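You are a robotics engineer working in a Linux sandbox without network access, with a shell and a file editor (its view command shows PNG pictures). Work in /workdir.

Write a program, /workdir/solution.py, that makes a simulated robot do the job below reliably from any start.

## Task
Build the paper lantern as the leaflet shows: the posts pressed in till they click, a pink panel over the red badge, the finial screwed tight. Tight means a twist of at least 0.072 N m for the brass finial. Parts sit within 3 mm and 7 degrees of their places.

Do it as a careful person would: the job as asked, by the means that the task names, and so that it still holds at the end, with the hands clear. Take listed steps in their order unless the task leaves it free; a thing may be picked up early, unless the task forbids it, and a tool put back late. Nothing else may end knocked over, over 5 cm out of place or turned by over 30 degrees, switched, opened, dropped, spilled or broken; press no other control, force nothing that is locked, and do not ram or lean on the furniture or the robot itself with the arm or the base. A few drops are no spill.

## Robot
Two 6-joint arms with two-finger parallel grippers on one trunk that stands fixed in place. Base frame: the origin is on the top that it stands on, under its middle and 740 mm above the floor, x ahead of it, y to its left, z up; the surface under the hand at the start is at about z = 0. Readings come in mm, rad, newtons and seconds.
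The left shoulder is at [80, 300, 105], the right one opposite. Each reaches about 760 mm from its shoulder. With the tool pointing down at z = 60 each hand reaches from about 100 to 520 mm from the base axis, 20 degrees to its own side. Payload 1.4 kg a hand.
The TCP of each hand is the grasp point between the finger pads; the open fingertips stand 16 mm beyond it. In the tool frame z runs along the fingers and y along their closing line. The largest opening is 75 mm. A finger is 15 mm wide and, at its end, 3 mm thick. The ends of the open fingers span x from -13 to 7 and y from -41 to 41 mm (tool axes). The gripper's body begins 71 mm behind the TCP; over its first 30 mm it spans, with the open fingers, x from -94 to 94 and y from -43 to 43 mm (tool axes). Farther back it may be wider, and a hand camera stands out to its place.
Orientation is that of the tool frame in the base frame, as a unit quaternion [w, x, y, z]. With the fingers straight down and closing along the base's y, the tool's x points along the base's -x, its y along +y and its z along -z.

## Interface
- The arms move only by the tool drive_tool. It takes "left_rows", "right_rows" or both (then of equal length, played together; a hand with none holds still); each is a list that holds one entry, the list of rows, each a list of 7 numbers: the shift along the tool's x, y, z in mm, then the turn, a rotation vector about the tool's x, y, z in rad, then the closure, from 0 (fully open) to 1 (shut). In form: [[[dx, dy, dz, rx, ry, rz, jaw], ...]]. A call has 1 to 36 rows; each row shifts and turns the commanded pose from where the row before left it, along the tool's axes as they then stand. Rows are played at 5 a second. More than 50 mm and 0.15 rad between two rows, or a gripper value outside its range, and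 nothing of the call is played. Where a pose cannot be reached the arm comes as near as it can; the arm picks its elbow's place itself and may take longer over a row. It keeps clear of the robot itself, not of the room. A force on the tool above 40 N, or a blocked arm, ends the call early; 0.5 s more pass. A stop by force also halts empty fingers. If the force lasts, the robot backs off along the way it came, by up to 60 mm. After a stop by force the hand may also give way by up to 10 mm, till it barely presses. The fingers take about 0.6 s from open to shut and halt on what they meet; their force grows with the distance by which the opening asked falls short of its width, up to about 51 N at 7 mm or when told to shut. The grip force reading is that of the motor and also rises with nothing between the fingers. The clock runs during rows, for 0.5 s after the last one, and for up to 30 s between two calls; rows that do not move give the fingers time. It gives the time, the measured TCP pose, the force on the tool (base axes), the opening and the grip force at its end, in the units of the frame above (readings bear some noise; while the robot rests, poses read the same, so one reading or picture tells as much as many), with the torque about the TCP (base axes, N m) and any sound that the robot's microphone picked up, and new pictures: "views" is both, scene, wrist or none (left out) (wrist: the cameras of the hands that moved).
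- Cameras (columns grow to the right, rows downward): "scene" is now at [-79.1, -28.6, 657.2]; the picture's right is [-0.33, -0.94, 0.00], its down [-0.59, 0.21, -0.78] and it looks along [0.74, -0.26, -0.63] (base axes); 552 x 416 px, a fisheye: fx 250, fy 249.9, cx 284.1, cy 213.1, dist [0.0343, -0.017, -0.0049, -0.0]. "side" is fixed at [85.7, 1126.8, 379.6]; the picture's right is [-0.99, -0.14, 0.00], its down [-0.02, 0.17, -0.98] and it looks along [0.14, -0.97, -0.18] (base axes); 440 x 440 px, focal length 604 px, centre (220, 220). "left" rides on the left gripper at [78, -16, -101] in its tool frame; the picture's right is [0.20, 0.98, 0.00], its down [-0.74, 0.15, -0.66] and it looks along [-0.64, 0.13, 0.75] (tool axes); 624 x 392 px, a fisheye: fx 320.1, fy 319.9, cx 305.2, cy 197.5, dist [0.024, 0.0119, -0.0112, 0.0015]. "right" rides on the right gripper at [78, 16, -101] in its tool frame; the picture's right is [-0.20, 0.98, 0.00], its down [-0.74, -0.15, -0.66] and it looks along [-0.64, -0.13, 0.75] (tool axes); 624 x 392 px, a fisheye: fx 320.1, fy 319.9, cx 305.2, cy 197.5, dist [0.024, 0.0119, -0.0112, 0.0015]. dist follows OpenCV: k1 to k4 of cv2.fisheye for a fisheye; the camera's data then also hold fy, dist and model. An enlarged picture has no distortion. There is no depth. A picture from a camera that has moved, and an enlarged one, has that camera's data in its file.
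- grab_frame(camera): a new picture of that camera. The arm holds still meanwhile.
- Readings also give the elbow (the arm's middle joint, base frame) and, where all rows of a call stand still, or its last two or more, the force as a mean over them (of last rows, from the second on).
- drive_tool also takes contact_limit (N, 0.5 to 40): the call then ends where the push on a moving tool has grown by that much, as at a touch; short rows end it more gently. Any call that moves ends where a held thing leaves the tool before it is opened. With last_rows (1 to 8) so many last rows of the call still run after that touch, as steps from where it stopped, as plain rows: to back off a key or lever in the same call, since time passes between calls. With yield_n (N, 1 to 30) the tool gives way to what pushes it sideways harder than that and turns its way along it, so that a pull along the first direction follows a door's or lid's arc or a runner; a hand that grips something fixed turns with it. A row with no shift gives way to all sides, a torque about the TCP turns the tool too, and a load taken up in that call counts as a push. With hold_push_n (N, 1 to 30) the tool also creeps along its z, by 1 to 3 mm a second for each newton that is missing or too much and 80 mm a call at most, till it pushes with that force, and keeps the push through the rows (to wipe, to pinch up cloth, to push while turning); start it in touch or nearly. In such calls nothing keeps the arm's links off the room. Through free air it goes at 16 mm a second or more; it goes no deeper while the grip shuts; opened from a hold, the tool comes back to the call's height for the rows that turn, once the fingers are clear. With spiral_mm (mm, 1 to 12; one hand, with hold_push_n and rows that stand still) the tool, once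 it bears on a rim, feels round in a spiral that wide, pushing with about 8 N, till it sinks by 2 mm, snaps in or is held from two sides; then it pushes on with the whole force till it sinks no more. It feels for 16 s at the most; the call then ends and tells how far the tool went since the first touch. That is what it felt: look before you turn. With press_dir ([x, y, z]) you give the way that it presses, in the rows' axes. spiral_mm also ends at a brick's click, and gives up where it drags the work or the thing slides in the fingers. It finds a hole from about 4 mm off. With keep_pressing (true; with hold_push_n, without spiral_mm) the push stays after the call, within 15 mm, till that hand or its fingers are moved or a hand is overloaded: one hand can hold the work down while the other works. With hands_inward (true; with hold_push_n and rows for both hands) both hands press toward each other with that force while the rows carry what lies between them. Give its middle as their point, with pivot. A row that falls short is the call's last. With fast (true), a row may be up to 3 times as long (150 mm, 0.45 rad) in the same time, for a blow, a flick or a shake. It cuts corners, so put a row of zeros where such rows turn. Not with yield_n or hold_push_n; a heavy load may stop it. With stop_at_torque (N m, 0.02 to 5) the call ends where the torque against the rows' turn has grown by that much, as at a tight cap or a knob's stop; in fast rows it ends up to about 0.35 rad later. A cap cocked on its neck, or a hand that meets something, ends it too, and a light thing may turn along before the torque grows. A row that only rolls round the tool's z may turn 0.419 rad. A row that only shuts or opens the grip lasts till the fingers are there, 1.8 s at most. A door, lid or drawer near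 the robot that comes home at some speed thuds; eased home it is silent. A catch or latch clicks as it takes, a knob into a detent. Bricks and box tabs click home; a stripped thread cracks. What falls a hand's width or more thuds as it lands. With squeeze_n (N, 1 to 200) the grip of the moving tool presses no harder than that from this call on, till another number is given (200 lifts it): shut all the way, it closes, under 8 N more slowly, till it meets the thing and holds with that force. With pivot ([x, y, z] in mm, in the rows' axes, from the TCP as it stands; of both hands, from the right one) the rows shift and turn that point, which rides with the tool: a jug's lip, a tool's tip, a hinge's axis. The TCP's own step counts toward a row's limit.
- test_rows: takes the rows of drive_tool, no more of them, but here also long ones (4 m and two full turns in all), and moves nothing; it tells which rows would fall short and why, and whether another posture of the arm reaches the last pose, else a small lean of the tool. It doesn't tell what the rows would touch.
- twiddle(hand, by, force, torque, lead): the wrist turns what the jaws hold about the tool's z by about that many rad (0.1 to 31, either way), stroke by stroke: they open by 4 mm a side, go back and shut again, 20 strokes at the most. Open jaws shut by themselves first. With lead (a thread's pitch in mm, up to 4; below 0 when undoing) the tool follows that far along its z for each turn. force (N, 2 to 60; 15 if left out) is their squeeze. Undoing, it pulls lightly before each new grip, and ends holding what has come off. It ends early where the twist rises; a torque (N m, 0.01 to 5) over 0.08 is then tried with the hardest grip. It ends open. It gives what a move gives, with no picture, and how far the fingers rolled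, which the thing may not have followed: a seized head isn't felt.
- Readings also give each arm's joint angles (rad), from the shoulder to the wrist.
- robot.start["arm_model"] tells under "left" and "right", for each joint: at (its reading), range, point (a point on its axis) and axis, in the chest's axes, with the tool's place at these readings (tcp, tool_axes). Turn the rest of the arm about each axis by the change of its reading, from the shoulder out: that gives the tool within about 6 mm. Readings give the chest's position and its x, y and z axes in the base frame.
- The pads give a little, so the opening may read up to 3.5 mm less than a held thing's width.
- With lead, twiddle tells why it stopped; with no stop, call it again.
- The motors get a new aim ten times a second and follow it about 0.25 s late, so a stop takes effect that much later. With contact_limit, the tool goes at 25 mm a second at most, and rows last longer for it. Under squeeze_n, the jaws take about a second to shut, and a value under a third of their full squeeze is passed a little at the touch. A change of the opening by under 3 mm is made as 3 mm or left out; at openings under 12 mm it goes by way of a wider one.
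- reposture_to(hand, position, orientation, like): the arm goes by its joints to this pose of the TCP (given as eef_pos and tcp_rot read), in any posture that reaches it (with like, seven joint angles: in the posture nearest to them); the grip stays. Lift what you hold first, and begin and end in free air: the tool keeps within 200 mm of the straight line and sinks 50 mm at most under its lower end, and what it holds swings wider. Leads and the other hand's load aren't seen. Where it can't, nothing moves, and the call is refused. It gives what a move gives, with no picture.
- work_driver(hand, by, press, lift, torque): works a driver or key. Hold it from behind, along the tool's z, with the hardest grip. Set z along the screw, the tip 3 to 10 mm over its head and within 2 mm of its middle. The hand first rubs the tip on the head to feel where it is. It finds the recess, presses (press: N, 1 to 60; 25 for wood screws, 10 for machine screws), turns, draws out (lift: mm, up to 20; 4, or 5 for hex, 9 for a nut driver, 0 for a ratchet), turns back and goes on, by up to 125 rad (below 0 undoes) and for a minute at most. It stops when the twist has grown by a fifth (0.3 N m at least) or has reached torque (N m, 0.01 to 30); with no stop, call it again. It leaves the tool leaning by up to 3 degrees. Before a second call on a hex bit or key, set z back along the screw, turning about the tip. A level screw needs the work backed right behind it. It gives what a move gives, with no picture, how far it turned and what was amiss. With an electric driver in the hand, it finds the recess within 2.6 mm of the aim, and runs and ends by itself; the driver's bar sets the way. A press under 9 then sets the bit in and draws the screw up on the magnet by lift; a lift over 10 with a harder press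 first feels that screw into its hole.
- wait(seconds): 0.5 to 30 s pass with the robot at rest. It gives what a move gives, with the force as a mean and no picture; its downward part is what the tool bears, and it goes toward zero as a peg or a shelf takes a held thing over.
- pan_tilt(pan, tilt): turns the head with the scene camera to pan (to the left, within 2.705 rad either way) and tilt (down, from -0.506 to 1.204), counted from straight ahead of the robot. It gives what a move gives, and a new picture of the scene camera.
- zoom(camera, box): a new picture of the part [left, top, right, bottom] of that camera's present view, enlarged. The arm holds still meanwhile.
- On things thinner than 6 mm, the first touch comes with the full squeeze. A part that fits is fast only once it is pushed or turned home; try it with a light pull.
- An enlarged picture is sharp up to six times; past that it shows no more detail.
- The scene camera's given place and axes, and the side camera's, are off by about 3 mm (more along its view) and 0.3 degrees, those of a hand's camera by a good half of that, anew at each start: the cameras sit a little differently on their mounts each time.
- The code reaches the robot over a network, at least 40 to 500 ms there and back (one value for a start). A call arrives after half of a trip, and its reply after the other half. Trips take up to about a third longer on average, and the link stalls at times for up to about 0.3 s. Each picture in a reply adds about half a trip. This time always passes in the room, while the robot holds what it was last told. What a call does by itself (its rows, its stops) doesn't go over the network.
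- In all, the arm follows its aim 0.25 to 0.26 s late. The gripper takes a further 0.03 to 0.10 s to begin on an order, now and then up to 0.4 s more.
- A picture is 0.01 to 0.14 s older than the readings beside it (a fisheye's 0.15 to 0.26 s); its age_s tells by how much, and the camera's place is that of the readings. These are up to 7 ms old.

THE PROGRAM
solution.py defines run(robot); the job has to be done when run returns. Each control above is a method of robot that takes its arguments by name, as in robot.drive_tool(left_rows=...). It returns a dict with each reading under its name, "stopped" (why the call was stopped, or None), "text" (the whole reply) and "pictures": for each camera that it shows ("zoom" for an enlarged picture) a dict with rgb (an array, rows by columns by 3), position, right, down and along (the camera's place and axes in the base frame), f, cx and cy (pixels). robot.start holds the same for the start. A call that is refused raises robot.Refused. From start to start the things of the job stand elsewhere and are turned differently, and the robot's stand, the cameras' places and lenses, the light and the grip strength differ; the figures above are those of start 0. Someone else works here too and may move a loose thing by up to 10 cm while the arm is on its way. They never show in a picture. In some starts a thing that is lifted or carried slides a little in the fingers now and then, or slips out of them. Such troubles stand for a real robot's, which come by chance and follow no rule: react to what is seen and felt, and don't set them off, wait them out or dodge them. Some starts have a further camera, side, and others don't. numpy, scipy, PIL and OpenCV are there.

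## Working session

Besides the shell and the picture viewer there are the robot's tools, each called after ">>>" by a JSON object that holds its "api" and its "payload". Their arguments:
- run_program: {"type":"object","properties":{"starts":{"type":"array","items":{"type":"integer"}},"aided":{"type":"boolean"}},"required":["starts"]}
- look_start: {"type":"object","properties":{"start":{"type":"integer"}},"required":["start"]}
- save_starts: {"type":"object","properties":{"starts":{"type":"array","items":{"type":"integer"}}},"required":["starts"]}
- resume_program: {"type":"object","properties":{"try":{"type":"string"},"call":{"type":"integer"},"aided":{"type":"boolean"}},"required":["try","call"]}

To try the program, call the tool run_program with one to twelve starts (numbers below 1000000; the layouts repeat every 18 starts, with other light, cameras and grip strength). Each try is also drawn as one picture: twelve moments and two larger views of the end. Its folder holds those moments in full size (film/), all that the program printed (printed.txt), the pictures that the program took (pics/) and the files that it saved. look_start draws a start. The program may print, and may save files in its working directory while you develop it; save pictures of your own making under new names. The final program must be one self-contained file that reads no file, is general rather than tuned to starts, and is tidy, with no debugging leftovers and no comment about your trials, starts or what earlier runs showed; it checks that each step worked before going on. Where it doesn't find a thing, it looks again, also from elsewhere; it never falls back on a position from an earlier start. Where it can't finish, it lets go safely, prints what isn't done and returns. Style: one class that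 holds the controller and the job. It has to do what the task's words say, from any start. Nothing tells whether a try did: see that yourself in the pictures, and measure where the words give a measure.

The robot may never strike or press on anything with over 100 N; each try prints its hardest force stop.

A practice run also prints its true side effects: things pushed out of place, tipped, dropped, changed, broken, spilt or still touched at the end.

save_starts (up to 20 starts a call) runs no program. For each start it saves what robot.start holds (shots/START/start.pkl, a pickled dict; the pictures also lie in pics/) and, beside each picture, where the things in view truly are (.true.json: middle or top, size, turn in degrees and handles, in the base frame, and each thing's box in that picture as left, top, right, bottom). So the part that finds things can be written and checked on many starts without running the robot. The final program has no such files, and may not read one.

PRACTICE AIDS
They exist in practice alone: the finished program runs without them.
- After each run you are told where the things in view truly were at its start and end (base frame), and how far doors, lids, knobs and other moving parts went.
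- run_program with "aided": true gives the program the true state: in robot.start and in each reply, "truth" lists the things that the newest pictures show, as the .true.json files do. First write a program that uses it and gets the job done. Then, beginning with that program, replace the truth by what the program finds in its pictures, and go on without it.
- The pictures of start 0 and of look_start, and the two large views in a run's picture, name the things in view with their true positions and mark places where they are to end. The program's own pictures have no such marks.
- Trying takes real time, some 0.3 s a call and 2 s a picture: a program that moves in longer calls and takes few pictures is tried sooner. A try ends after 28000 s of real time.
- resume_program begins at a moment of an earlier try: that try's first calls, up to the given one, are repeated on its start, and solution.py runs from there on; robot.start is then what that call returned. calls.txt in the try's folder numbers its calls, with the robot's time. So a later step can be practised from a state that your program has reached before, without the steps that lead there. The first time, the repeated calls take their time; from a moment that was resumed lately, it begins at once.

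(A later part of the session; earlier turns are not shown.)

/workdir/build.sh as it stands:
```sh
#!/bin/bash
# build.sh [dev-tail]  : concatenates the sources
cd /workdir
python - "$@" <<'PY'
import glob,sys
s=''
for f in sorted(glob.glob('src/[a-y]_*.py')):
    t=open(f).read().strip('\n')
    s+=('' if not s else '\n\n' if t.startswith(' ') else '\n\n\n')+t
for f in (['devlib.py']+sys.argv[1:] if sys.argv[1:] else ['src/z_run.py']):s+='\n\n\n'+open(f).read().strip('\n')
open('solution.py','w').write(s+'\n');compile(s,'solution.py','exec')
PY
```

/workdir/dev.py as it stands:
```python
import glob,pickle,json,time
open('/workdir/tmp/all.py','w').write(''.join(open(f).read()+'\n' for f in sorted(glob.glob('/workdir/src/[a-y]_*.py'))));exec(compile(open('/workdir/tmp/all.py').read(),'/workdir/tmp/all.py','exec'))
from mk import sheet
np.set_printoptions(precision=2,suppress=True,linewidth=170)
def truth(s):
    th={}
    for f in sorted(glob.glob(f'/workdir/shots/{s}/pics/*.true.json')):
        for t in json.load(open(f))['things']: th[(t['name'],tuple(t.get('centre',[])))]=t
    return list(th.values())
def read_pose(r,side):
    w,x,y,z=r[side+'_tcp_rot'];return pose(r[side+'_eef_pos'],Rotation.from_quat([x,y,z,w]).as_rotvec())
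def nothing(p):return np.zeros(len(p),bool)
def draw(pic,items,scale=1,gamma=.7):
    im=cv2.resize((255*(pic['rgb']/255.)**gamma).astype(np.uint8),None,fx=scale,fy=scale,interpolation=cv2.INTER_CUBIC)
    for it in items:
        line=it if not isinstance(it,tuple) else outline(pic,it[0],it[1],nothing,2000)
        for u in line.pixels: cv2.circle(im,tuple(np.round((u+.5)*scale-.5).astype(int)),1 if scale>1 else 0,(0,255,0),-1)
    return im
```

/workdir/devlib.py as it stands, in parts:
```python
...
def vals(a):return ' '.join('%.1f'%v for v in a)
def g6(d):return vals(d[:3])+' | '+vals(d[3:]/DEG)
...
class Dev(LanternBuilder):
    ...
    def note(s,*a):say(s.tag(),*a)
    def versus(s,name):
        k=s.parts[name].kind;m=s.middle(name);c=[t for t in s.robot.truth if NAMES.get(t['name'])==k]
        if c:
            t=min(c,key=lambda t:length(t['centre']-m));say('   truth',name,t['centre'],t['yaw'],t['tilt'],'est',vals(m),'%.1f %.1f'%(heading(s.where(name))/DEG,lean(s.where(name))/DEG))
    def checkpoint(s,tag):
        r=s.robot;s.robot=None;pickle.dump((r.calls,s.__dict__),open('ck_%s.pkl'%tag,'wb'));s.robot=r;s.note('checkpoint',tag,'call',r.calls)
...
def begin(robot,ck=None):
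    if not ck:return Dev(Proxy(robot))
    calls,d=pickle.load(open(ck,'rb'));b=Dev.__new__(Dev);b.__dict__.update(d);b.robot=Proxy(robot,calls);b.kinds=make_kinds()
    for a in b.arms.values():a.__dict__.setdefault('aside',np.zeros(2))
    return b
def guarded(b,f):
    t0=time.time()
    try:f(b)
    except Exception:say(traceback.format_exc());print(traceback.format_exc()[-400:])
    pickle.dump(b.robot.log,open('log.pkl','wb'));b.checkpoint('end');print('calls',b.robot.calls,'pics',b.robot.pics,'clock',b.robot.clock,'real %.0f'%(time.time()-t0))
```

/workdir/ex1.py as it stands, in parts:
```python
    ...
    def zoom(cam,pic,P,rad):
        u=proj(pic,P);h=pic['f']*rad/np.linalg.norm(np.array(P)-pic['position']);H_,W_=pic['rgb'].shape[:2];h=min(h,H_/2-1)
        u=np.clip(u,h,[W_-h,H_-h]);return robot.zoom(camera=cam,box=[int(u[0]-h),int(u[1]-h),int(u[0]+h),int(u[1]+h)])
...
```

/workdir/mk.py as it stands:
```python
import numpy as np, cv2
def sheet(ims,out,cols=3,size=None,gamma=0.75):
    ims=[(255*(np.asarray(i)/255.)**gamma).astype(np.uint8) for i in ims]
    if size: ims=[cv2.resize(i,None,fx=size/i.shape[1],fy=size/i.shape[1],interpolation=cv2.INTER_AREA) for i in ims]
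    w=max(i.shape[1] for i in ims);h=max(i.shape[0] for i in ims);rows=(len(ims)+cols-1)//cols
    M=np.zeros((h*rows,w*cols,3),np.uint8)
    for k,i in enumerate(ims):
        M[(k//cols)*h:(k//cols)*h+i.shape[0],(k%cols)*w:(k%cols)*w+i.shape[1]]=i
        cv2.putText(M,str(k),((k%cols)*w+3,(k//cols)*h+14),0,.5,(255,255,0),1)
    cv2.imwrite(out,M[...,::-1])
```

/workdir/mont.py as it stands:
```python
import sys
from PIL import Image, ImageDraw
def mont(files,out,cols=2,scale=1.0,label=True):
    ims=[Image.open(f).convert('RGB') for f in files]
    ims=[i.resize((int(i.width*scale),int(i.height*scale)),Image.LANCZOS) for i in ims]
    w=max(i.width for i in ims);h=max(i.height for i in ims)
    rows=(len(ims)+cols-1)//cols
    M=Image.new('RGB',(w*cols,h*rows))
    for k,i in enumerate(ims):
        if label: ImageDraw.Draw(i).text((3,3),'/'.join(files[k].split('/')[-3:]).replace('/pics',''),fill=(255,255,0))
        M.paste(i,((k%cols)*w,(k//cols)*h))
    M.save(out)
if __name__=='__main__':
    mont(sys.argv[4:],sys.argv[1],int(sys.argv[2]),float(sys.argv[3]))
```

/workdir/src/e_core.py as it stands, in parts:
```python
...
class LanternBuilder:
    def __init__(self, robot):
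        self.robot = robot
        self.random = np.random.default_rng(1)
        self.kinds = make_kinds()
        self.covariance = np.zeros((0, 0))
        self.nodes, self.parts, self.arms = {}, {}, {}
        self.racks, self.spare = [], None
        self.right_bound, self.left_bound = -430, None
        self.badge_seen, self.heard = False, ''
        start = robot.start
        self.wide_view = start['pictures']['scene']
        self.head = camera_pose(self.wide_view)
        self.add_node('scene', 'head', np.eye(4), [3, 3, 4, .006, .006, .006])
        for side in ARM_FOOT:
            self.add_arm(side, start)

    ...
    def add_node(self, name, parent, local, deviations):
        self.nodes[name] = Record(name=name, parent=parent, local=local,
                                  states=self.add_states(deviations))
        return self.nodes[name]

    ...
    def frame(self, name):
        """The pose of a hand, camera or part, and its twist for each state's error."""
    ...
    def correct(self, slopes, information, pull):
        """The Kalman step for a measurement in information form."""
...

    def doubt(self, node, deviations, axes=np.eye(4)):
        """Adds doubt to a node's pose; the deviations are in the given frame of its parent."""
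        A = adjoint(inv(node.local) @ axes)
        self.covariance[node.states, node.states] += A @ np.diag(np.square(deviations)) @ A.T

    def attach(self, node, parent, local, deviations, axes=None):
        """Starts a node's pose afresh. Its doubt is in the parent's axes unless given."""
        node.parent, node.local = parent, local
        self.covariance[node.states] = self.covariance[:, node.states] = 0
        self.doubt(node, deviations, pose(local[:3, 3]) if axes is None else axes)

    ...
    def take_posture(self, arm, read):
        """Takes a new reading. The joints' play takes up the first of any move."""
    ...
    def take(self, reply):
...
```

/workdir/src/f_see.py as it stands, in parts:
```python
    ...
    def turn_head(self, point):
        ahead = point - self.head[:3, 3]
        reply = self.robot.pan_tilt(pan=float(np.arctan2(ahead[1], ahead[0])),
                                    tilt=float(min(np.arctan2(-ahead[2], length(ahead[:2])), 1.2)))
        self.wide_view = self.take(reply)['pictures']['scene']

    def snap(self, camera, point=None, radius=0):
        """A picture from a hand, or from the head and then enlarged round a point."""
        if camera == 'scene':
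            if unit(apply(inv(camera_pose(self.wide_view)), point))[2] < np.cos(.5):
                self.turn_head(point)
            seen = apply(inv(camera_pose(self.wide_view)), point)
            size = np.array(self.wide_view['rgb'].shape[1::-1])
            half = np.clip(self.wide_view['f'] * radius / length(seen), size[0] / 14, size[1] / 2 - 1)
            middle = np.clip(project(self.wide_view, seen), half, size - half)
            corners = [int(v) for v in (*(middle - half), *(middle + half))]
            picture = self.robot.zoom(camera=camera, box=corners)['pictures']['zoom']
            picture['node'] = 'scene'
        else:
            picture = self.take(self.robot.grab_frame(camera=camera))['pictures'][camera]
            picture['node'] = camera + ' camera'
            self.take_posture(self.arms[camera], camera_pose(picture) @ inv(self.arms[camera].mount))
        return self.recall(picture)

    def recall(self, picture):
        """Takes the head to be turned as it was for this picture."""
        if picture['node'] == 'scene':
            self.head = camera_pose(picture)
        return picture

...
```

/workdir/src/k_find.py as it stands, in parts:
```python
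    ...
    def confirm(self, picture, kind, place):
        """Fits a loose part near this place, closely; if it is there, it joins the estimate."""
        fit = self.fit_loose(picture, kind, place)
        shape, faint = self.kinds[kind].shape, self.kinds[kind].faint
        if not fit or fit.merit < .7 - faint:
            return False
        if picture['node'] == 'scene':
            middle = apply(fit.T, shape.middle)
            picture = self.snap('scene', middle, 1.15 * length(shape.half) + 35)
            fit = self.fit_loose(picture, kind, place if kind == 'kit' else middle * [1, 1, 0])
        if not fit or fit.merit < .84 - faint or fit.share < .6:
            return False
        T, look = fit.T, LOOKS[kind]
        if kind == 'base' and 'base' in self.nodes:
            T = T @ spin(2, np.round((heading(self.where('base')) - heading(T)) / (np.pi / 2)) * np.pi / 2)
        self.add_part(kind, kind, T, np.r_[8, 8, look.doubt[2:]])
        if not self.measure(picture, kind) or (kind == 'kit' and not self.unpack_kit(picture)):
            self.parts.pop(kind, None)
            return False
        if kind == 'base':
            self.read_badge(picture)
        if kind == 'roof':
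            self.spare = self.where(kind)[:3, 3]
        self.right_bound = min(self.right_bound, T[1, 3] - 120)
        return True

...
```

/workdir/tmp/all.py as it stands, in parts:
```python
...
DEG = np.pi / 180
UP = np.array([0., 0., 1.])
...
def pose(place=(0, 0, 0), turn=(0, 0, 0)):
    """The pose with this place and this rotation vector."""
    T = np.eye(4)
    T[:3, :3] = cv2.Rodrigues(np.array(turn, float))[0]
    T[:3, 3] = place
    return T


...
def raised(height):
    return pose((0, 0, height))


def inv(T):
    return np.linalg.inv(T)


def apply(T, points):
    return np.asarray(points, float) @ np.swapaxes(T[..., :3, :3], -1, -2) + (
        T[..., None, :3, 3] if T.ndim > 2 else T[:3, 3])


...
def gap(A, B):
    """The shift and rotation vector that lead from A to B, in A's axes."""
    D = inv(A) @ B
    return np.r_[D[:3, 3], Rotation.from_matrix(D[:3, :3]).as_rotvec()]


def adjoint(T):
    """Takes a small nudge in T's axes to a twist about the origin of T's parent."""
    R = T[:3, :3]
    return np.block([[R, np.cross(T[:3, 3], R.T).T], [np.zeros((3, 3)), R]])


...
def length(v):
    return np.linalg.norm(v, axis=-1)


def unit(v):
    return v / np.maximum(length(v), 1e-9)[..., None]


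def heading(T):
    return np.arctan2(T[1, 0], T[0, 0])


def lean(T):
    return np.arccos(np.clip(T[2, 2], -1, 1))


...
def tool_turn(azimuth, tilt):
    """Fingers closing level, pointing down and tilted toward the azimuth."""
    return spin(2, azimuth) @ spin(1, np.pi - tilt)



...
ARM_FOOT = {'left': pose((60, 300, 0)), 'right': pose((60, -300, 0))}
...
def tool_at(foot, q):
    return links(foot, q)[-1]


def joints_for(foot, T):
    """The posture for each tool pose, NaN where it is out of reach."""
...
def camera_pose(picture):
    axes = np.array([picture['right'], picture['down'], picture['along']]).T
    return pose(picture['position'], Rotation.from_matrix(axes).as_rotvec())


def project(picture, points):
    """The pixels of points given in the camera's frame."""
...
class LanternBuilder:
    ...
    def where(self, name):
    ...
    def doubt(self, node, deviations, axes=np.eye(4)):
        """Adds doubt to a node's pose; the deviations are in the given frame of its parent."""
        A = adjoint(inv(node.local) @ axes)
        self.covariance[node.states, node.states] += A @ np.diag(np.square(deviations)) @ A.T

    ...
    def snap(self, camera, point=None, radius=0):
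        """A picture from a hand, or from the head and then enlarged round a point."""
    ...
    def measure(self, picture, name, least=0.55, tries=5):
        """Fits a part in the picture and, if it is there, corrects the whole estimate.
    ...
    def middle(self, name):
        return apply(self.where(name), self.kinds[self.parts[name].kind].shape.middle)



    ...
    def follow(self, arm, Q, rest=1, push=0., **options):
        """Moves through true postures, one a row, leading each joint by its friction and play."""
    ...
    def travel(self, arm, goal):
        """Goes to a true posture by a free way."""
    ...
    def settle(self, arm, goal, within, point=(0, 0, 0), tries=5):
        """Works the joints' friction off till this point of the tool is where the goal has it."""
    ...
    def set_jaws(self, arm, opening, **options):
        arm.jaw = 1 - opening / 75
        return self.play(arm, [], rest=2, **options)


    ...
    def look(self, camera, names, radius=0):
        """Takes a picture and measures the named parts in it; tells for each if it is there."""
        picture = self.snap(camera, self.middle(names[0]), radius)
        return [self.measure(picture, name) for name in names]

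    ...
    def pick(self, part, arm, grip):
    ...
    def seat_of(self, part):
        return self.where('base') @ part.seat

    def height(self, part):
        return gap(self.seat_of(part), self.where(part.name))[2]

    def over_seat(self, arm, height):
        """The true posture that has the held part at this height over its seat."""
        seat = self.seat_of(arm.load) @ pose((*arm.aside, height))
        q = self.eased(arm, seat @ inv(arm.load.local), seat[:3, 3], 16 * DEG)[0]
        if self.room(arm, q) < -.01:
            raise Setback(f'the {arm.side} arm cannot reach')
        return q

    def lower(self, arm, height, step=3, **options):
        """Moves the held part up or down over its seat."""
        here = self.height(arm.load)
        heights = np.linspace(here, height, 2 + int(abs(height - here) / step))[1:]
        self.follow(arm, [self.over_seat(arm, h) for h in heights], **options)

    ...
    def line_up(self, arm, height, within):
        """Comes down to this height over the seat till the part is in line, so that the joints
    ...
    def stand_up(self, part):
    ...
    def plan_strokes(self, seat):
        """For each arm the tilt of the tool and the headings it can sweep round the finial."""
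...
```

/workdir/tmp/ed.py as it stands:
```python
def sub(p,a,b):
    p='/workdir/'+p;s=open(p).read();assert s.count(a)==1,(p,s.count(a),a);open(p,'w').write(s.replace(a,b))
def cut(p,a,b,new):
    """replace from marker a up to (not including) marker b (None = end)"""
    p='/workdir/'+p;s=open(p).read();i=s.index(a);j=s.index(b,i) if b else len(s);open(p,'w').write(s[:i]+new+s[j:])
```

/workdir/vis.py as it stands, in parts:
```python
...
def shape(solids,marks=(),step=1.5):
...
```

```bash
cd /workdir && python - <<'E'
exec(open('/workdir/tmp/ed.py').read())
sub('src/k_find.py',"            self.spare = self.where(kind)[:3, 3]\n","            self.spare = self.where(kind)[:3, 3]\n            self.right_bound = min(self.right_bound, T[1, 3] - 290)\n")
E
python - <<'E'
exec(open('/workdir/dev.py').read())
for s in range(18):
    t={x['name']:x for x in truth(s)}
    if 'roof board' in t and 'lantern roof' in t:print(s,t['roof board']['centre'],t['roof board']['size'],t['lantern roof']['centre'],t['lantern roof']['centre'][1]-t['roof board']['centre'][1],t['lantern roof']['tilt'])
E
cat > ex9.py <<'E'
def job(b):
    b.spare=np.array([405.,-341,8]);b.right_bound=-640
    for _ in range(4):
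        part=b.parts['finial'];b.note('finial',vals(b.middle('finial')),lean(b.where('finial'))/DEG)
        if lean(b.where('finial'))<.5:break
        b.stand_up(part)
    b.checkpoint('upright')
    seat=b.where('roof')@raised(51)
    for strokes in b.plan_strokes(seat):
        plan=b.plan(part,seat,[strokes.arm.side],(strokes.tilt,)*3)
        if plan:break
    arm=plan.arm;b.strokes=strokes
    b.pick(part,arm,plan.grip)
    az=np.arctan2(plan.grip[1,2],plan.grip[0,2])
    part.seat=pose(apply(b.parts['roof'].local,(0,0,51)),(0,0,strokes.headings[0]-heading(b.where('base'))-az))
    arm.aside=np.zeros(2)
    b.travel(arm,b.over_seat(arm,20))
    for _ in range(2):
        b.doubt(part,[1,.1,1,.004,.03,.004])
        for pic in (b.snap(arm.side),b.snap('scene',seat[:3,3],60)):
            for n in('roof','finial'):b.measure(pic,n)
        b.note('rel',g6(gap(b.seat_of(part),b.where('finial'))));b.versus('finial')
        b.line_up(arm,12,.6)
    b.checkpoint('over')
    b.lower(arm,0)
    for pic in (b.snap(arm.side),b.snap('scene',seat[:3,3],60)):
        for n in('roof','finial'):b.measure(pic,n)
    b.note('rel',g6(gap(b.seat_of(part),b.where('finial'))));b.versus('finial')
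def run(robot):guarded(begin(robot,'/workdir/runs/014_start1/ck_roof.pkl'),job)
E
./build.sh ex9.py
```

```text
1 [355.0, -400.0, 4.0] [240.0, 300.0, 8.0] [405.0, -341.0, 34.0] 59.0 0
2 [355.0, -400.0, 4.0] [240.0, 300.0, 8.0] [430.0, -355.0, 34.0] 45.0 0
4 [355.0, -450.0, 4.0] [240.0, 300.0, 8.0] [430.0, -405.0, 34.0] 45.0 0
6 [355.0, -450.0, 4.0] [240.0, 300.0, 8.0] [492.0, -490.0, 34.0] -40.0 0
7 [355.0, -400.0, 4.0] [240.0, 300.0, 8.0] [430.0, -355.0, 34.0] 45.0 0
10 [355.0, -350.0, 4.0] [240.0, 300.0, 8.0] [430.0, -305.0, 34.0] 45.0 0
11 [355.0, -400.0, 4.0] [240.0, 300.0, 8.0] [430.0, -355.0, 34.0] 45.0 0
12 [355.0, -400.0, 4.0] [240.0, 300.0, 8.0] [430.0, -355.0, 34.0] 45.0 0
13 [355.0, -450.0, 4.0] [240.0, 300.0, 8.0] [430.0, -405.0, 34.0] 45.0 0
14 [355.0, -450.0, 4.0] [240.0, 300.0, 8.0] [399.0, -467.0, 34.0] -17.0 0
15 [355.0, -400.0, 4.0] [240.0, 300.0, 8.0] [360.0, -375.0, 34.0] 25.0 0
16 [355.0, -400.0, 4.0] [240.0, 300.0, 8.0] [430.0, -355.0, 34.0] 45.0 0
17 [355.0, -350.0, 4.0] [240.0, 300.0, 8.0] [416.0, -371.0, 34.0] -21.0 0
```

>>> {"api": "resume_program", "payload": {"try": "014_start1", "call": 321, "aided": true}}

```text
start 1: the program ran to its end; ended at 594 s after 37 calls; force stops 0; side effects: lantern finial is still touched; picture: runs/015_start1/film.png
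truly, at the start (base frame, mm): lantern base middle [309.0, -114.0, 13.0], turned -90.0 degrees; lantern panel middle [220.0, 161.0, 63.0], turned -89.0 degrees; lantern panel middle [360.0, 164.0, 63.0], turned -89.0 degrees; lantern panel middle [290.0, 162.0, 63.0], turned -89.0 degrees; lantern panel middle [430.0, 166.0, 63.0], turned -89.0 degrees; battery tea light middle [274.0, -531.0, 29.0], turned 160.0 degrees; top frame middle [230.0, -364.0, 39.0], turned 148.0 degrees; lantern roof middle [405.0, -341.0, 34.0], turned 95.0 degrees; lantern post middle [220.0, 49.0, 77.0], turned -89.0 degrees; lantern post middle [290.0, 50.0, 77.0], turned -89.0 degrees; lantern post middle [360.0, 52.0, 77.0], turned -89.0 degrees; lantern post middle [430.0, 54.0, 77.0], turned -89.0 degrees; brass finial middle [76.0, -508.0, 12.0], turned -29.0 degrees; roof board middle [355.0, -400.0, 4.0], turned -90.0 degrees; tea towel middle [326.0, 417.0, 21.0], its own corners [[207.0, 488.0, 7.0], [207.0, 332.0, 19.0], [443.0, 346.0, 7.0], [443.0, 487.0, 7.0]], 32% lying open; linen tray middle [325.0, 415.0, 20.0], turned -90.0 degrees
truly, at the end (base frame, mm): lantern base middle [309.0, -114.0, 13.0], turned -90.0 degrees; lantern panel middle [352.0, -115.0, 81.0], turned -90.0 degrees; lantern panel middle [310.0, -71.0, 81.0], turned 180.0 degrees; lantern panel middle [266.0, -113.0, 81.0], turned -90.0 degrees; lantern panel middle [309.0, -157.0, 81.0], turned 180.0 degrees; top frame middle [310.0, -114.0, 169.0], turned -90.0 degrees; lantern roof middle [310.0, -113.0, 167.0], turned 90.0 degrees; lantern post middle [353.0, -71.0, 81.0], turned 179.0 degrees; lantern post middle [267.0, -71.0, 81.0], turned -90.0 degrees; lantern post middle [266.0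, -157.0, 81.0], turned 179.0 degrees; lantern post middle [352.0, -157.0, 81.0], turned -90.0 degrees; brass finial middle [310.0, -117.0, 215.0], turned -94.0 degrees; post board middle [324.0, 123.0, 13.0], turned -89.0 degrees; leaflet middle [620.0, -136.0, 133.0], turned -92.0 degrees; roof board middle [355.0, -400.0, 4.0], turned -90.0 degrees; tea towel middle [326.0, 417.0, 21.0], its own corners [[207.0, 488.0, 7.0], [207.0, 332.0, 19.0], [443.0, 346.0, 7.0], [443.0, 487.0, 7.0]], 32% lying open
calls 358 pics 11 clock 592.9 real 70
```

```bash
cd /workdir/runs/015_start1 && cut -c1-190 log.txt | sed 's/qerr.*off/off/'; F=$(ls fit*); python ../../mont.py /workdir/tmp/m.jpg 4 .62 $F
```

```text
#321 t0 finial 74.8 -508.2 14.3 90.53872545733512
#321 t0 === pick finial right tilt 76 z 11
   #322 t534 r move 4 at 306.3 -139.9 251.6 off 1.4 -0.4 1.2 F -0.4 3.2 -1.2 w 36.0
   #323 t539 r move 21 at 82.0 -510.5 64.8 off -0.9 -4.3 2.2 F 0.7 -0.5 2.3 w 36.0
   #324 t539 see right camera finial True sc 0.61 sh 228 su 1 d 3.3 -1.8 2.7 | -0.2 -0.2 0.2 cpu 0.16
   #325 t542 r move 6 at 72.8 -509.7 22.1 off -0.3 -1.6 1.2 F 0.5 0.7 2.5 w 36.0
   #326 t542 see right camera finial True sc 0.52 sh 301 su 1 d -0.4 0.0 0.4 | -0.0 -0.2 0.1 cpu 0.13
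   #327 t543 r move 1 at 72.2 -509.2 22.0 off -0.9 -1.1 0.8 F 0.4 0.0 0.4 w 36.0
   #328 t544 r move 1 at 72.9 -508.0 21.1 off -0.1 0.0 -0.2 F 1.4 -2.7 -1.0 w 36.0
   #330 t548 r move 5 at 73.7 -506.4 44.5 off 0.7 1.7 -1.8 F 0.4 -0.2 -1.9 w 23.0
   #331 t551 r move 8 at 189.7 -546.0 59.8 off -0.2 1.0 -1.4 F -0.8 -2.1 0.6 w 23.0
   #332 t554 r move 12 at 401.2 -342.2 53.7 off -2.4 -0.9 -2.0 F 2.0 -2.3 -0.3 w 23.0
   #333 t556 r move 6 at 401.6 -341.4 28.3 off -2.0 -0.1 -2.4 F -1.0 -1.4 2.7 w 23.0
   #334 t557 r move 1 at 402.6 -341.5 28.5 off -1.0 -0.3 -2.2 F 2.6 -0.9 0.4 w 23.0
   #336 t561 r move 6 at 375.6 -342.9 54.7 off 1.3 -1.4 -1.8 F 3.7 0.7 -0.5 w 46.0
#337 t561    loose finial right camera f320 405.0 -341.0 0.0 merit 1.01 score 0.77 share 1.00 at 403.3 -338.9 5.2 lean 0
   #337 t561 see right camera finial True sc 0.82 sh 221 su 0 d -2.0 0.1 0.7 | 0.0 0.7 -0.1 cpu 0.16
#337 t561 finial 401.5 -338.8 20.9 0.9006586784686528
#337 t561 checkpoint upright call 337
#337 t561 === pick finial right tilt 20 z 19
   #338 t564 r move 7 at 384.5 -338.5 62.7 off -0.6 0.4 -0.4 F -4.7 -0.9 -1.0 w 35.0
   #339 t564 see right camera finial True sc 0.71 sh 214 su 1 d -2.4 0.2 0.3 | -0.0 -0.3 -0.1 cpu 0.15
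   #340 t567 r move 5 at 395.9 -339.1 26.9 off 0.1 -0.6 1.2 F -3.0 -0.9 2.6 w 35.0
   #341 t567 see right camera finial True sc 0.80 sh 264 su 0 d -0.0 -0.1 0.1 | 0.0 -0.1 0.0 cpu 0.12
   #343 t571 r move 6 at 394.2 -338.6 46.5 off -1.6 0.6 -5.0 F 0.3 -0.8 -3.3 w 23.2
   #344 t574 r move 12 at 405.9 -220.2 230.5 off 0.3 -0.6 -6.2 F -1.8 -1.8 -5.7 w 23.2
   #345 t577 r move 10 at 308.9 -120.2 231.8 off 0.7 -1.8 -1.1 F -1.9 -2.0 -3.3 w 23.2
   #347 t577 see right camera roof True sc 0.87 sh 580 su 1 d 0.3 0.2 0.3 | 0.0 -0.1 -0.0 cpu 0.09
   #347 t577 see right camera finial True sc 0.74 sh 184 su 0 d 0.1 -0.1 0.7 | -0.0 -0.2 -0.0 cpu 0.18
   #347 t577 see scene roof True sc 0.90 sh 2122 su 1 d 0.2 0.0 -0.0 | -0.0 -0.2 0.0 cpu 0.04
   #347 t577 see scene finial None sc 0.03 sh 43 su 0 d 0.0 0.0 0.0 | -0.0 0.0 -0.0 cpu 0.13
#347 t577 rel -1.6 -0.7 19.7 | -2.0 -1.5 -0.2
   truth finial [309.0, -118.0, 228.0] -94.0 3 est 309.3 -116.5 227.1 88.2 2.6
   #348 t580 r move 5 at 307.9 -119.9 224.5 off -0.8 -1.9 0.0 F -2.1 -1.6 -2.7 w 23.2
   #349 t582 r move 5 at 309.3 -118.2 226.8 off 0.6 -0.2 2.4 F -0.4 -1.2 -0.3 w 23.2
   #350 t584 r move 5 at 308.9 -118.2 223.2 off 0.2 -0.1 -1.2 F -2.3 -2.4 -4.3 w 23.2
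#350 t584    lined [0. 0.] rel -0.2 -0.1 10.8 | -0.2 -0.2 -0.0
   #352 t584 see right camera roof True sc 0.84 sh 663 su 0 d 0.1 -0.1 -0.0 | -0.0 0.0 -0.0 cpu 0.13
   #352 t584 see right camera finial True sc 0.68 sh 187 su 0 d -0.5 -0.0 0.0 | -0.0 0.7 -0.0 cpu 0.16
   #352 t584 see scene roof True sc 0.89 sh 2078 su 0 d 0.1 -0.0 -0.1 | -0.0 -0.0 0.0 cpu 0.03
   #352 t584 see scene finial None sc 0.15 sh 50 su 0 d 0.0 0.0 0.0 | -0.0 -0.0 -0.0 cpu 0.14
#352 t584 rel -0.6 0.1 11.0 | -0.2 0.5 0.0
   truth finial [309.0, -116.0, 220.0] -93.0 1 est 309.0 -115.0 218.4 88.4 0.6
   #353 t587 r move 5 at 308.9 -117.4 222.0 off 0.1 0.5 -2.3 F 2.4 1.4 2.7 w 23.2
   #354 t589 r move 5 at 307.9 -117.5 222.4 off -0.8 0.4 -2.0 F 1.5 1.3 2.5 w 23.2
   #355 t591 r move 5 at 308.7 -118.4 224.4 off -0.0 -0.6 0.0 F 2.1 0.6 2.5 w 23.2
#355 t591    lined [0. 0.] rel -0.5 0.0 12.1 | -0.6 -0.7 0.3
#355 t591 checkpoint over call 355
   #356 t593 r move 5 at 308.9 -118.2 218.4 off -0.0 -0.5 6.0 F 3.8 0.5 5.5 w 23.2
#356 t593    lower (0,) rel -0.2 -0.2 6.1 | -0.5 -0.8 -0.3
   #358 t593 see right camera roof True sc 0.83 sh 685 su 1 d -0.4 0.5 0.0 | -0.0 0.0 0.1 cpu 0.15
   #358 t593 see right camera finial True sc 0.68 sh 188 su 0 d -0.2 -0.0 0.1 | -0.0 0.1 0.0 cpu 0.12
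   #358 t593 see scene roof True sc 0.90 sh 2045 su 0 d 0.0 -0.0 -0.1 | 0.0 -0.0 0.0 cpu 0.03
   #358 t593 see scene finial None sc 0.02 sh 46 su 0 d -0.0 -0.0 -0.0 | -0.0 0.0 -0.0 cpu 0.11
#358 t593 rel -0.8 -0.7 6.2 | -0.5 -0.6 -0.4
   truth finial [310.0, -117.0, 215.0] -94.0 2 est 309.7 -115.5 213.5 87.9 0.9
#358 t593 checkpoint end call 358
```

View /workdir/tmp/m.jpg

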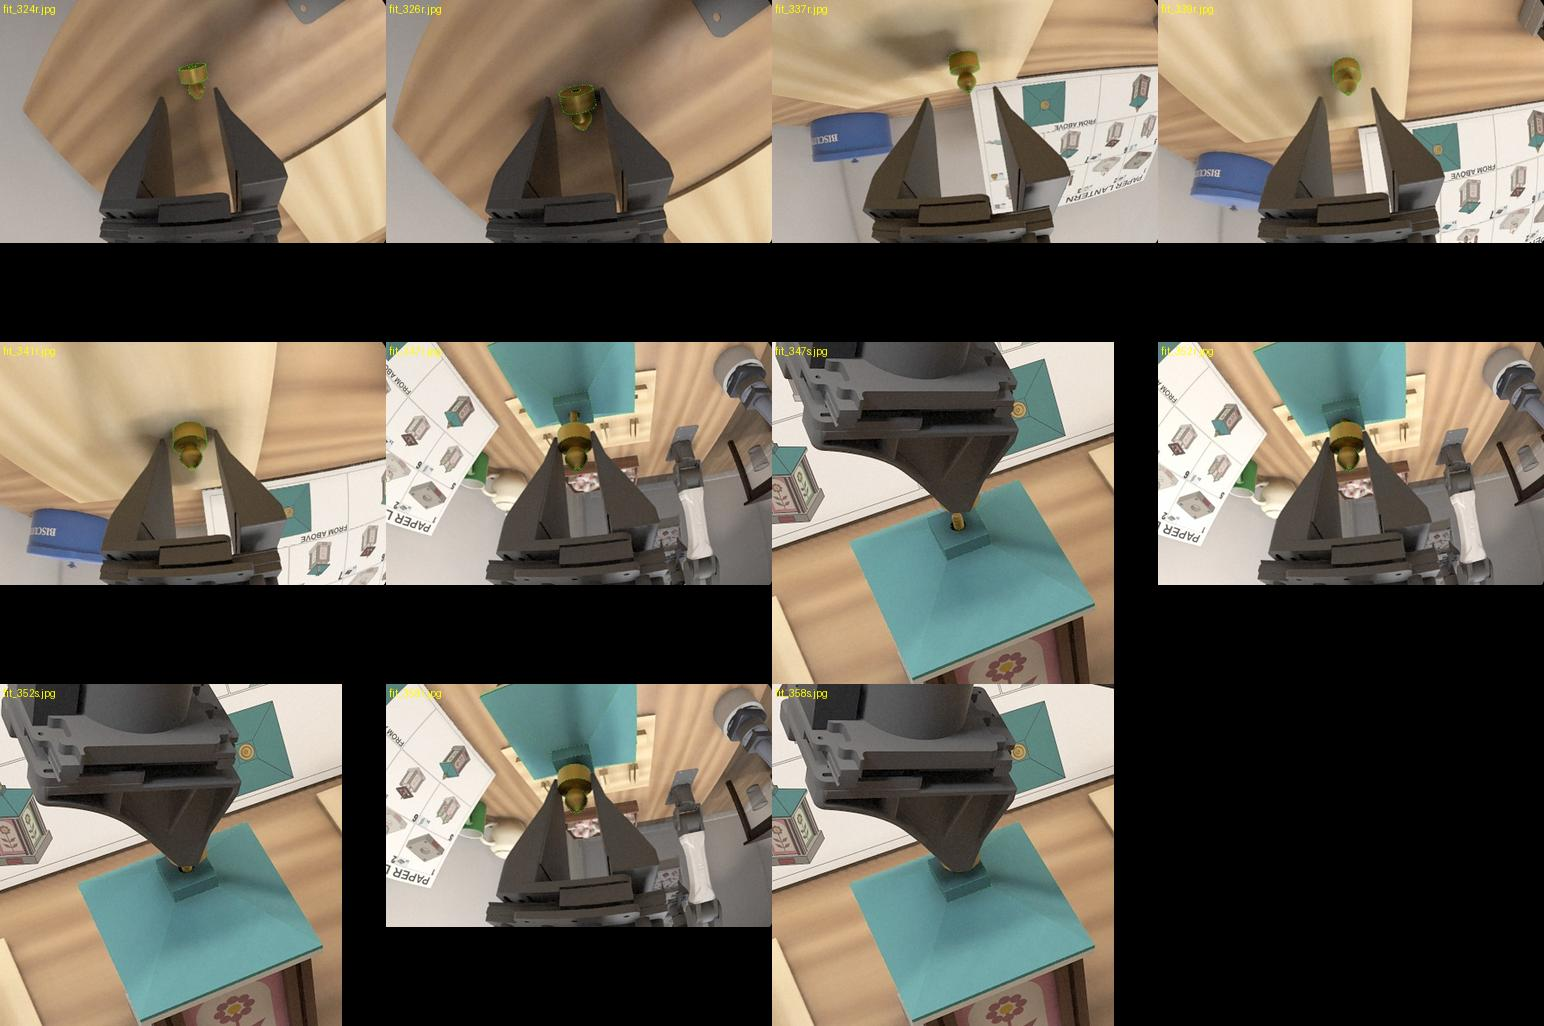

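```bash
cd /workdir && python - <<'E'
exec(open('/workdir/tmp/ed.py').read())
cut('src/f_see.py',"    def snap(","    def recall(",'''    def enlarge(self, camera, view, point, radius):
        seen = apply(inv(camera_pose(view)), point)
        size = np.array(view['rgb'].shape[1::-1])
        half = np.clip(view['f'] * radius / length(seen), size[0] / 14, size[1] / 2 - 1)
        middle = np.clip(project(view, seen), half, size - half)
        corners = [int(v) for v in (*(middle - half), *(middle + half))]
        return self.robot.zoom(camera=camera, box=corners)['pictures']['zoom']

    def snap(self, camera, point=None, radius=0):
        """A picture from the head or a hand; with a radius it is enlarged round the point."""
        if camera == 'scene':
            if unit(apply(inv(camera_pose(self.wide_view)), point))[2] < np.cos(.5):
                self.turn_head(point)
            return self.recall({**self.enlarge(camera, self.wide_view, point, radius), 'node': 'scene'})
        arm, node = self.arms[camera], camera + ' camera'
        view = {**self.take(self.robot.grab_frame(camera=camera))['pictures'][camera], 'node': node}
        self.take_posture(arm, camera_pose(view) @ inv(arm.mount))
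        if not radius:
            return view
        picture = self.enlarge(camera, view, apply(camera_pose(view) @ inv(self.where(node)), point), radius)
        self.attach(self.nodes['close-up'], node, inv(camera_pose(view)) @ camera_pose(picture), np.zeros(6))
        return {**picture, 'node': 'close-up'}

''')
sub('src/e_core.py',"        for side in ARM_FOOT:\n            self.add_arm","        self.add_node('close-up', None, np.eye(4), np.zeros(6))\n        for side in ARM_FOOT:\n            self.add_arm")
sub('src/e_core.py',"    def doubt(self","""    def rests_on(self, name, height):
        \"\"\"Takes it as known that a part stands upright on a level top of this height.\"\"\"
        T, twists = self.frame(name)
        error = gap(T, pose((*T[:2, 3], height), (0, 0, heading(T))))
        trust = np.diag([0, 0, 1 / .2 ** 2, 1 / .003 ** 2, 1 / .003 ** 2, 0])
        self.correct(adjoint(inv(T)) @ twists, trust, trust @ error)

    def doubt(self""")
sub('devlib.py',"    for a in b.arms.values():a.__dict__","    if 'close-up' not in b.nodes:b.add_node('close-up',None,np.eye(4),np.zeros(6))\n    for a in b.arms.values():a.__dict__")
E
cat > ex9.py <<'E'
def job(b):
    part=b.parts['finial'];b.rests_on('finial',8);b.versus('finial')
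    b.look('right',['finial'],30);b.versus('finial');b.look('scene',['finial'],40);b.versus('finial')
    seat=b.where('roof')@raised(51)
    for strokes in b.plan_strokes(seat):
        plan=b.plan(part,seat,[strokes.arm.side],(strokes.tilt,)*3)
        if plan:break
    arm=plan.arm;b.strokes=strokes
    b.pick(part,arm,plan.grip)
    az=np.arctan2(plan.grip[1,2],plan.grip[0,2])
    part.seat=pose(apply(b.parts['frame'].local,(0,0,54)),(0,0,strokes.headings[0]-heading(b.where('base'))-az))
    arm.aside=np.zeros(2)
    b.travel(arm,b.over_seat(arm,20))
    def see():
        for pic in (b.snap(arm.side,seat[:3,3]+15*UP,38),b.snap('scene',seat[:3,3],60)):
            for n in('roof','frame','finial'):b.measure(pic,n)
        b.note('rel',g6(gap(b.seat_of(part),b.where('finial'))),'inhand',vals(part.local[:3,3]));b.versus('finial');b.versus('frame')
    for _ in range(2):
        b.doubt(part,[.3,.1,.3,.004,.01,.004])
        see()
        b.line_up(arm,12,.6)
    b.checkpoint('over')
    b.lower(arm,0)
    see()
def run(robot):guarded(begin(robot,'/workdir/runs/015_start1/ck_upright.pkl'),job)
E
./build.sh ex9.py
```

```text
(no output)
```

>>> {"api": "resume_program", "payload": {"try": "015_start1", "call": 337, "aided": true}}

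```text
start 1: the program ran to its end; ended at 595 s after 27 calls; force stops 0; side effects: lantern finial is still touched; picture: runs/016_start1/film.png
truly, at the start (base frame, mm): lantern base middle [309.0, -114.0, 13.0], turned -90.0 degrees; lantern panel middle [220.0, 161.0, 63.0], turned -89.0 degrees; lantern panel middle [360.0, 164.0, 63.0], turned -89.0 degrees; lantern panel middle [290.0, 162.0, 63.0], turned -89.0 degrees; lantern panel middle [430.0, 166.0, 63.0], turned -89.0 degrees; battery tea light middle [274.0, -531.0, 29.0], turned 160.0 degrees; top frame middle [230.0, -364.0, 39.0], turned 148.0 degrees; lantern roof middle [405.0, -341.0, 34.0], turned 95.0 degrees; lantern post middle [220.0, 49.0, 77.0], turned -89.0 degrees; lantern post middle [290.0, 50.0, 77.0], turned -89.0 degrees; lantern post middle [360.0, 52.0, 77.0], turned -89.0 degrees; lantern post middle [430.0, 54.0, 77.0], turned -89.0 degrees; brass finial middle [76.0, -508.0, 12.0], turned -29.0 degrees; roof board middle [355.0, -400.0, 4.0], turned -90.0 degrees; tea towel middle [326.0, 417.0, 21.0], its own corners [[207.0, 488.0, 7.0], [207.0, 332.0, 19.0], [443.0, 346.0, 7.0], [443.0, 487.0, 7.0]], 32% lying open; linen tray middle [325.0, 415.0, 20.0], turned -90.0 degrees
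truly, at the end (base frame, mm): lantern base middle [309.0, -114.0, 13.0], turned -90.0 degrees; lantern panel middle [310.0, -71.0, 81.0], turned 180.0 degrees; lantern panel middle [266.0, -113.0, 81.0], turned -90.0 degrees; lantern panel middle [309.0, -157.0, 81.0], turned 180.0 degrees; top frame middle [310.0, -114.0, 169.0], turned -91.0 degrees; lantern roof middle [311.0, -115.0, 167.0], turned 90.0 degrees; lantern post middle [353.0, -71.0, 81.0], turned 179.0 degrees; lantern post middle [267.0, -71.0, 81.0], turned -90.0 degrees; lantern post middle [266.0, -157.0, 81.0], turned 179.0 degrees; lantern post middle [352.0, -157.0, 81.0], turned -90.0 degrees; brass finial middle [310.0, -114.0, 213.0], turned -93.0 degrees; post board middle [324.0, 123.0, 13.0], turned -89.0 degrees; leaflet middle [620.0, -136.0, 133.0], turned -92.0 degrees; roof board middle [355.0, -400.0, 4.0], turned -90.0 degrees; tea towel middle [326.0, 417.0, 21.0], its own corners [[207.0, 488.0, 7.0], [207.0, 332.0, 19.0], [443.0, 346.0, 7.0], [443.0, 487.0, 7.0]], 32% lying open; linen tray middle [325.0, 415.0, 20.0], turned -90.0 degrees
calls 364 pics 14 clock 594.0 real 51
```

```bash
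cd /workdir/runs/016_start1 && cut -c1-190 log.txt | sed 's/qerr.*off/off/'; F=$(ls fit*c.jpg); python ../../mont.py /workdir/tmp/m.jpg 2 1 $F; ls fit*
```

```text
   #339 t0 see close-up finial True sc 0.49 sh 1146 su 4 d -0.9 0.2 0.7 | -0.0 -0.1 -0.5 cpu 0.18
   truth finial [397.0, -337.0, 23.0] 178.0 0 est 397.3 -338.0 23.0 -0.8 0.0
   #340 t0 see scene finial None sc 0.80 sh 63 su 0 d 0.0 0.0 0.0 | 0.0 0.0 -0.0 cpu 0.11
   truth finial [397.0, -337.0, 23.0] 178.0 0 est 397.3 -338.0 23.0 -0.8 0.0
#340 t0 === pick finial right tilt 20 z 19
   #341 t565 r move 7 at 379.5 -337.5 65.0 off -0.7 0.3 -0.0 F -2.6 -0.9 -1.3 w 35.0
   #342 t565 see right camera finial True sc 0.62 sh 211 su 0 d 0.1 -0.1 -0.0 | 0.0 -0.0 -0.0 cpu 0.12
   #343 t568 r move 6 at 394.2 -339.0 28.2 off 0.3 -1.0 0.8 F -0.2 -0.9 2.4 w 35.0
   #344 t568 see right camera finial True sc 0.75 sh 264 su 0 d 0.2 -0.1 -0.0 | 0.0 0.0 -0.0 cpu 0.12
   #346 t572 r move 5 at 392.6 -337.5 47.6 off -1.5 1.1 -5.4 F 0.3 0.0 -2.7 w 23.2
   #347 t575 r move 12 at 404.4 -220.8 230.5 off -0.3 -1.1 -6.2 F -3.2 -0.7 -6.1 w 23.2
   #348 t578 r move 10 at 307.1 -120.6 230.8 off -1.6 -2.0 -1.6 F -3.2 -2.3 -4.6 w 23.2
   #351 t578 see close-up roof True sc 0.80 sh 1073 su 3 d 0.5 0.3 0.6 | 0.2 -0.1 -0.0 cpu 0.24
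   #351 t578 see close-up finial True sc 0.60 sh 649 su 0 d 0.5 0.1 0.2 | 0.0 0.2 0.0 cpu 0.25
   #351 t578 see scene roof True sc 0.88 sh 2100 su 1 d -0.0 0.1 -0.1 | -0.1 -0.1 0.0 cpu 0.08
   #351 t578 see scene finial None sc 0.01 sh 52 su 0 d 0.0 0.0 -0.0 | 0.0 -0.0 0.0 cpu 0.09
#351 t578 rel -1.1 2.0 18.7 | -1.1 -0.7 0.5 inhand 3.2 0.1 20.3
   truth finial [307.0, -116.0, 226.0] -92.0 2 est 307.2 -116.0 225.9 88.8 1.4
   truth frame [310.0, -114.0, 169.0] -90.0 0 est 309.5 -114.8 169.2 -90.2 0.2
   #352 t581 r move 5 at 307.5 -119.8 223.0 off -1.7 -0.8 -1.3 F 3.5 1.3 2.7 w 23.2
   #353 t583 r move 5 at 308.4 -119.4 225.3 off -0.9 -0.5 1.0 F 1.8 1.3 2.0 w 23.2
   #354 t585 r move 5 at 309.7 -118.6 224.5 off 0.4 0.4 0.2 F 3.5 0.4 1.5 w 23.2
#354 t585    lined [0. 0.] rel 0.4 -0.4 12.2 | -0.6 -0.5 -0.1
   #357 t585 see close-up roof True sc 0.80 sh 997 su 2 d -0.2 0.2 0.2 | 0.1 0.0 -0.0 cpu 0.21
   #357 t585 see close-up finial True sc 0.56 sh 632 su 0 d -0.2 -0.0 -0.1 | -0.1 0.4 -0.0 cpu 0.16
   #357 t585 see scene roof True sc 0.88 sh 2085 su 1 d 0.1 -0.0 -0.1 | -0.0 -0.0 0.0 cpu 0.06
   #357 t585 see scene finial None sc 0.03 sh 50 su 0 d 0.0 0.0 0.0 | -0.0 0.0 0.0 cpu 0.09
#357 t585 rel 0.2 -0.8 12.4 | -0.6 0.0 -0.1 inhand 3.4 0.1 20.3
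   truth finial [310.0, -115.0, 220.0] -93.0 1 est 310.1 -114.5 219.6 88.2 0.7
   truth frame [310.0, -114.0, 169.0] -90.0 0 est 309.5 -114.9 169.2 -90.2 0.1
   #358 t588 r move 5 at 308.7 -120.0 222.7 off -0.6 -1.0 -1.6 F 5.4 3.2 5.7 w 23.2
   #359 t590 r move 5 at 309.5 -118.5 223.0 off 0.2 0.5 -1.3 F 2.9 0.1 1.4 w 23.2
   #360 t592 r move 5 at 309.4 -119.4 223.6 off 0.1 -0.4 -0.7 F 6.2 0.9 5.0 w 23.2
#360 t592    lined [0. 0.] rel -0.4 -0.2 11.3 | -0.9 -0.5 0.5
#360 t592 checkpoint over call 360
   #361 t594 r move 4 at 309.6 -118.6 217.2 off 0.1 0.2 4.9 F 4.1 1.9 6.7 w 23.2
#361 t594    lower (0,) rel 0.4 -0.3 4.9 | -0.5 -0.6 -0.4
   #364 t594 see close-up roof True sc 0.78 sh 909 su 10 d 1.0 -1.0 -0.2 | -0.1 -0.1 -0.1 cpu 0.21
   #364 t594 see close-up finial True sc 0.47 sh 620 su 1 d 0.0 0.0 0.1 | -0.0 -0.1 -0.0 cpu 0.14
   #364 t594 see scene roof True sc 0.64 sh 2032 su 23 d 0.2 -0.0 0.2 | -0.0 0.0 0.0 cpu 0.14
   #364 t594 see scene finial None sc 0.00 sh 47 su 0 d -0.0 -0.0 0.0 | 0.0 0.0 0.0 cpu 0.10
#364 t594 rel 1.4 0.2 5.5 | -0.4 -0.7 -0.3 inhand 3.2 0.1 20.3
   truth finial [310.0, -114.0, 213.0] -93.0 0 est 309.2 -113.5 212.7 88.1 0.8
   truth frame [310.0, -114.0, 169.0] -91.0 0 est 309.5 -114.9 169.2 -90.3 0.2
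#364 t594 checkpoint end call 364
fit_339c.jpg
fit_340s.jpg
fit_342r.jpg
fit_344r.jpg
fit_351c.jpg
fit_351s.jpg
fit_357c.jpg
fit_357s.jpg
fit_364c.jpg
fit_364s.jpg
```

View /workdir/tmp/m.jpg

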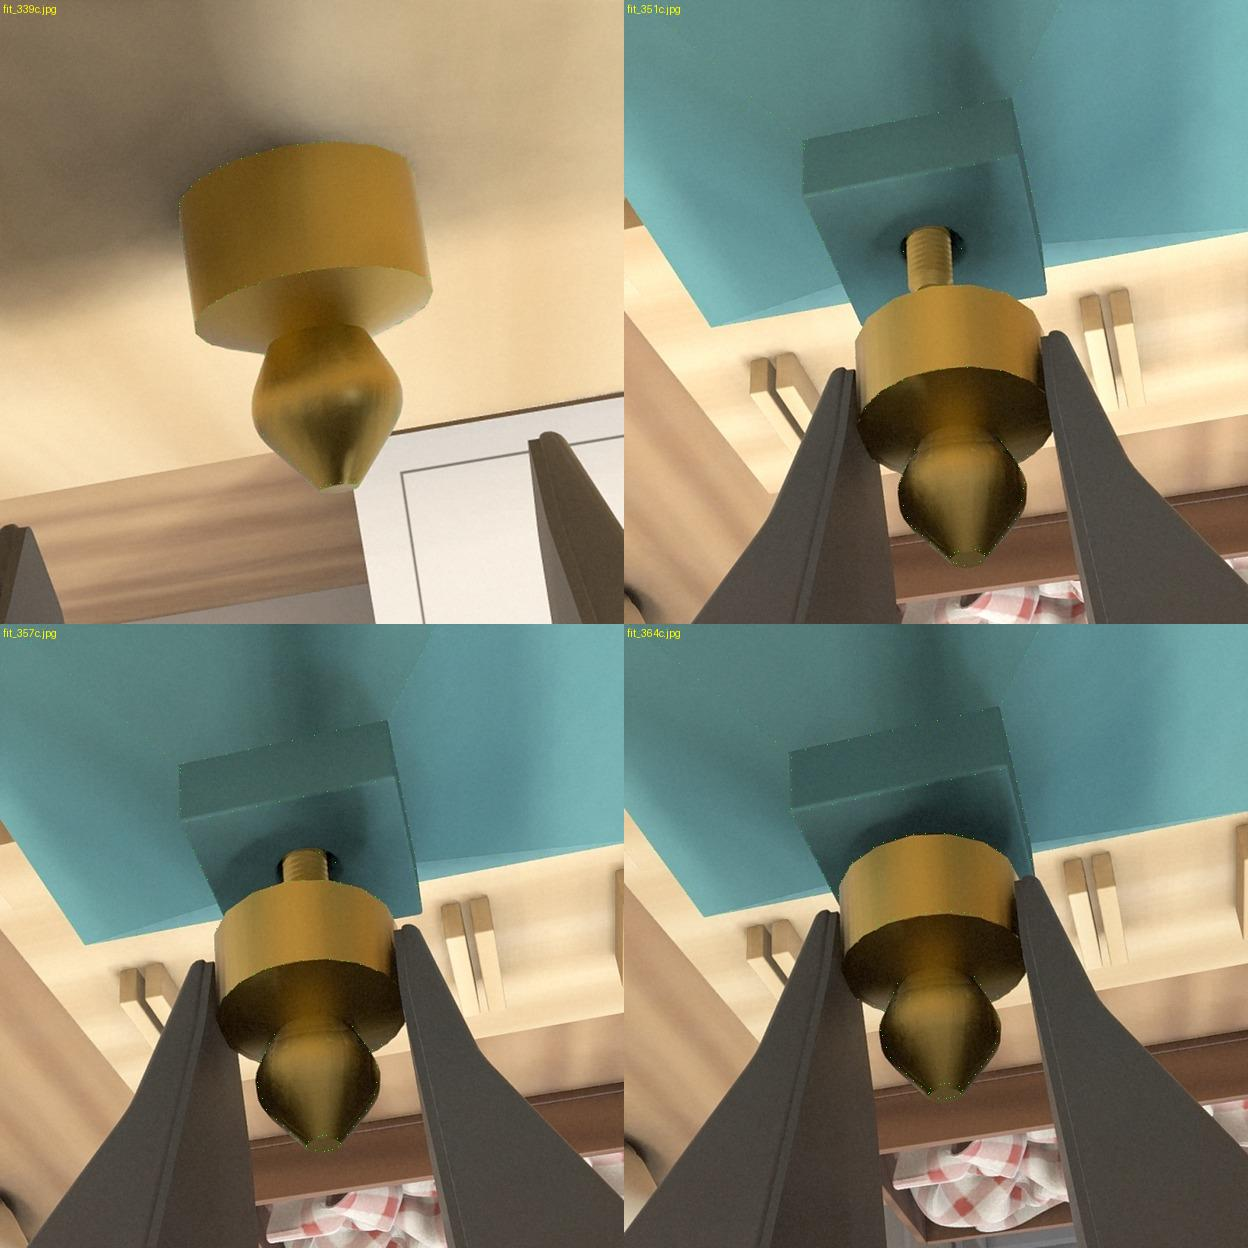

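```bash
cd /workdir && cat > ex10.py <<'E'
def job(b):
    part=b.parts['finial'];S=b.strokes;arm=S.arm;H=np.linspace(S.headings[0],S.headings[-1],14)
    def path(H,h):
        axis=apply(b.where('frame'),(0,0,54))
        return joints_for(arm.foot.local,pose(axis+(h+10.5)*UP)@tool_turn(H,S.tilt*DEG)@raised(-10))
    def see():
        b.doubt(b.parts['base'],[.5,.5,0,0,0,.02]);b.doubt(b.parts['roof'],[.5,.5,0,0,0,.01])
        b.doubt(part,[.2,.2,.6,.004,.004,0])
        c=apply(b.where('frame'),(0,0,54))
        for pic in (b.snap('scene',c-80*UP,140),b.snap(arm.side,c+15*UP,38)):
            for n in('base','roof','finial'):b.measure(pic,n)
        b.note('  height %.1f'%b.height(part),'base yaw %.1f'%(heading(b.where('base'))/DEG),[(t['name'][-6:],t['centre'],t['yaw'],t['tilt']) for t in b.robot.truth if t['name'][-4:] in('nial','base','roof')])
    h=6
    for k in range(9):
        r=b.follow(arm,path(H,h-3.5))
        b.note('STROKE',k,'torque',r[arm.side+'_wrist_torque'],'missed',vals(arm.missed*1e3),'h',b.where(arm.side)[2,3]-tool_at(arm.foot.local,path(H,0)[-1])[2,3])
        b.set_jaws(arm,33)
        if k==0:arm.load=None;b.attach(part,'base',part.seat@raised(6),[.3,.3,1,.01,.01,.1])
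        r=b.follow(arm,path(H[::-1],h))
        b.note('   back torque',r[arm.side+'_wrist_torque'],'missed',vals(arm.missed*1e3))
        see();h=b.height(part)
        b.settle(arm,path(H,h)[0],1)
        b.set_jaws(arm,0,squeeze_n=8)
    b.h=h
def run(robot):guarded(begin(robot,'/workdir/runs/016_start1/ck_end.pkl'),job)
E
./build.sh ex10.py
```

```text
(no output)
```

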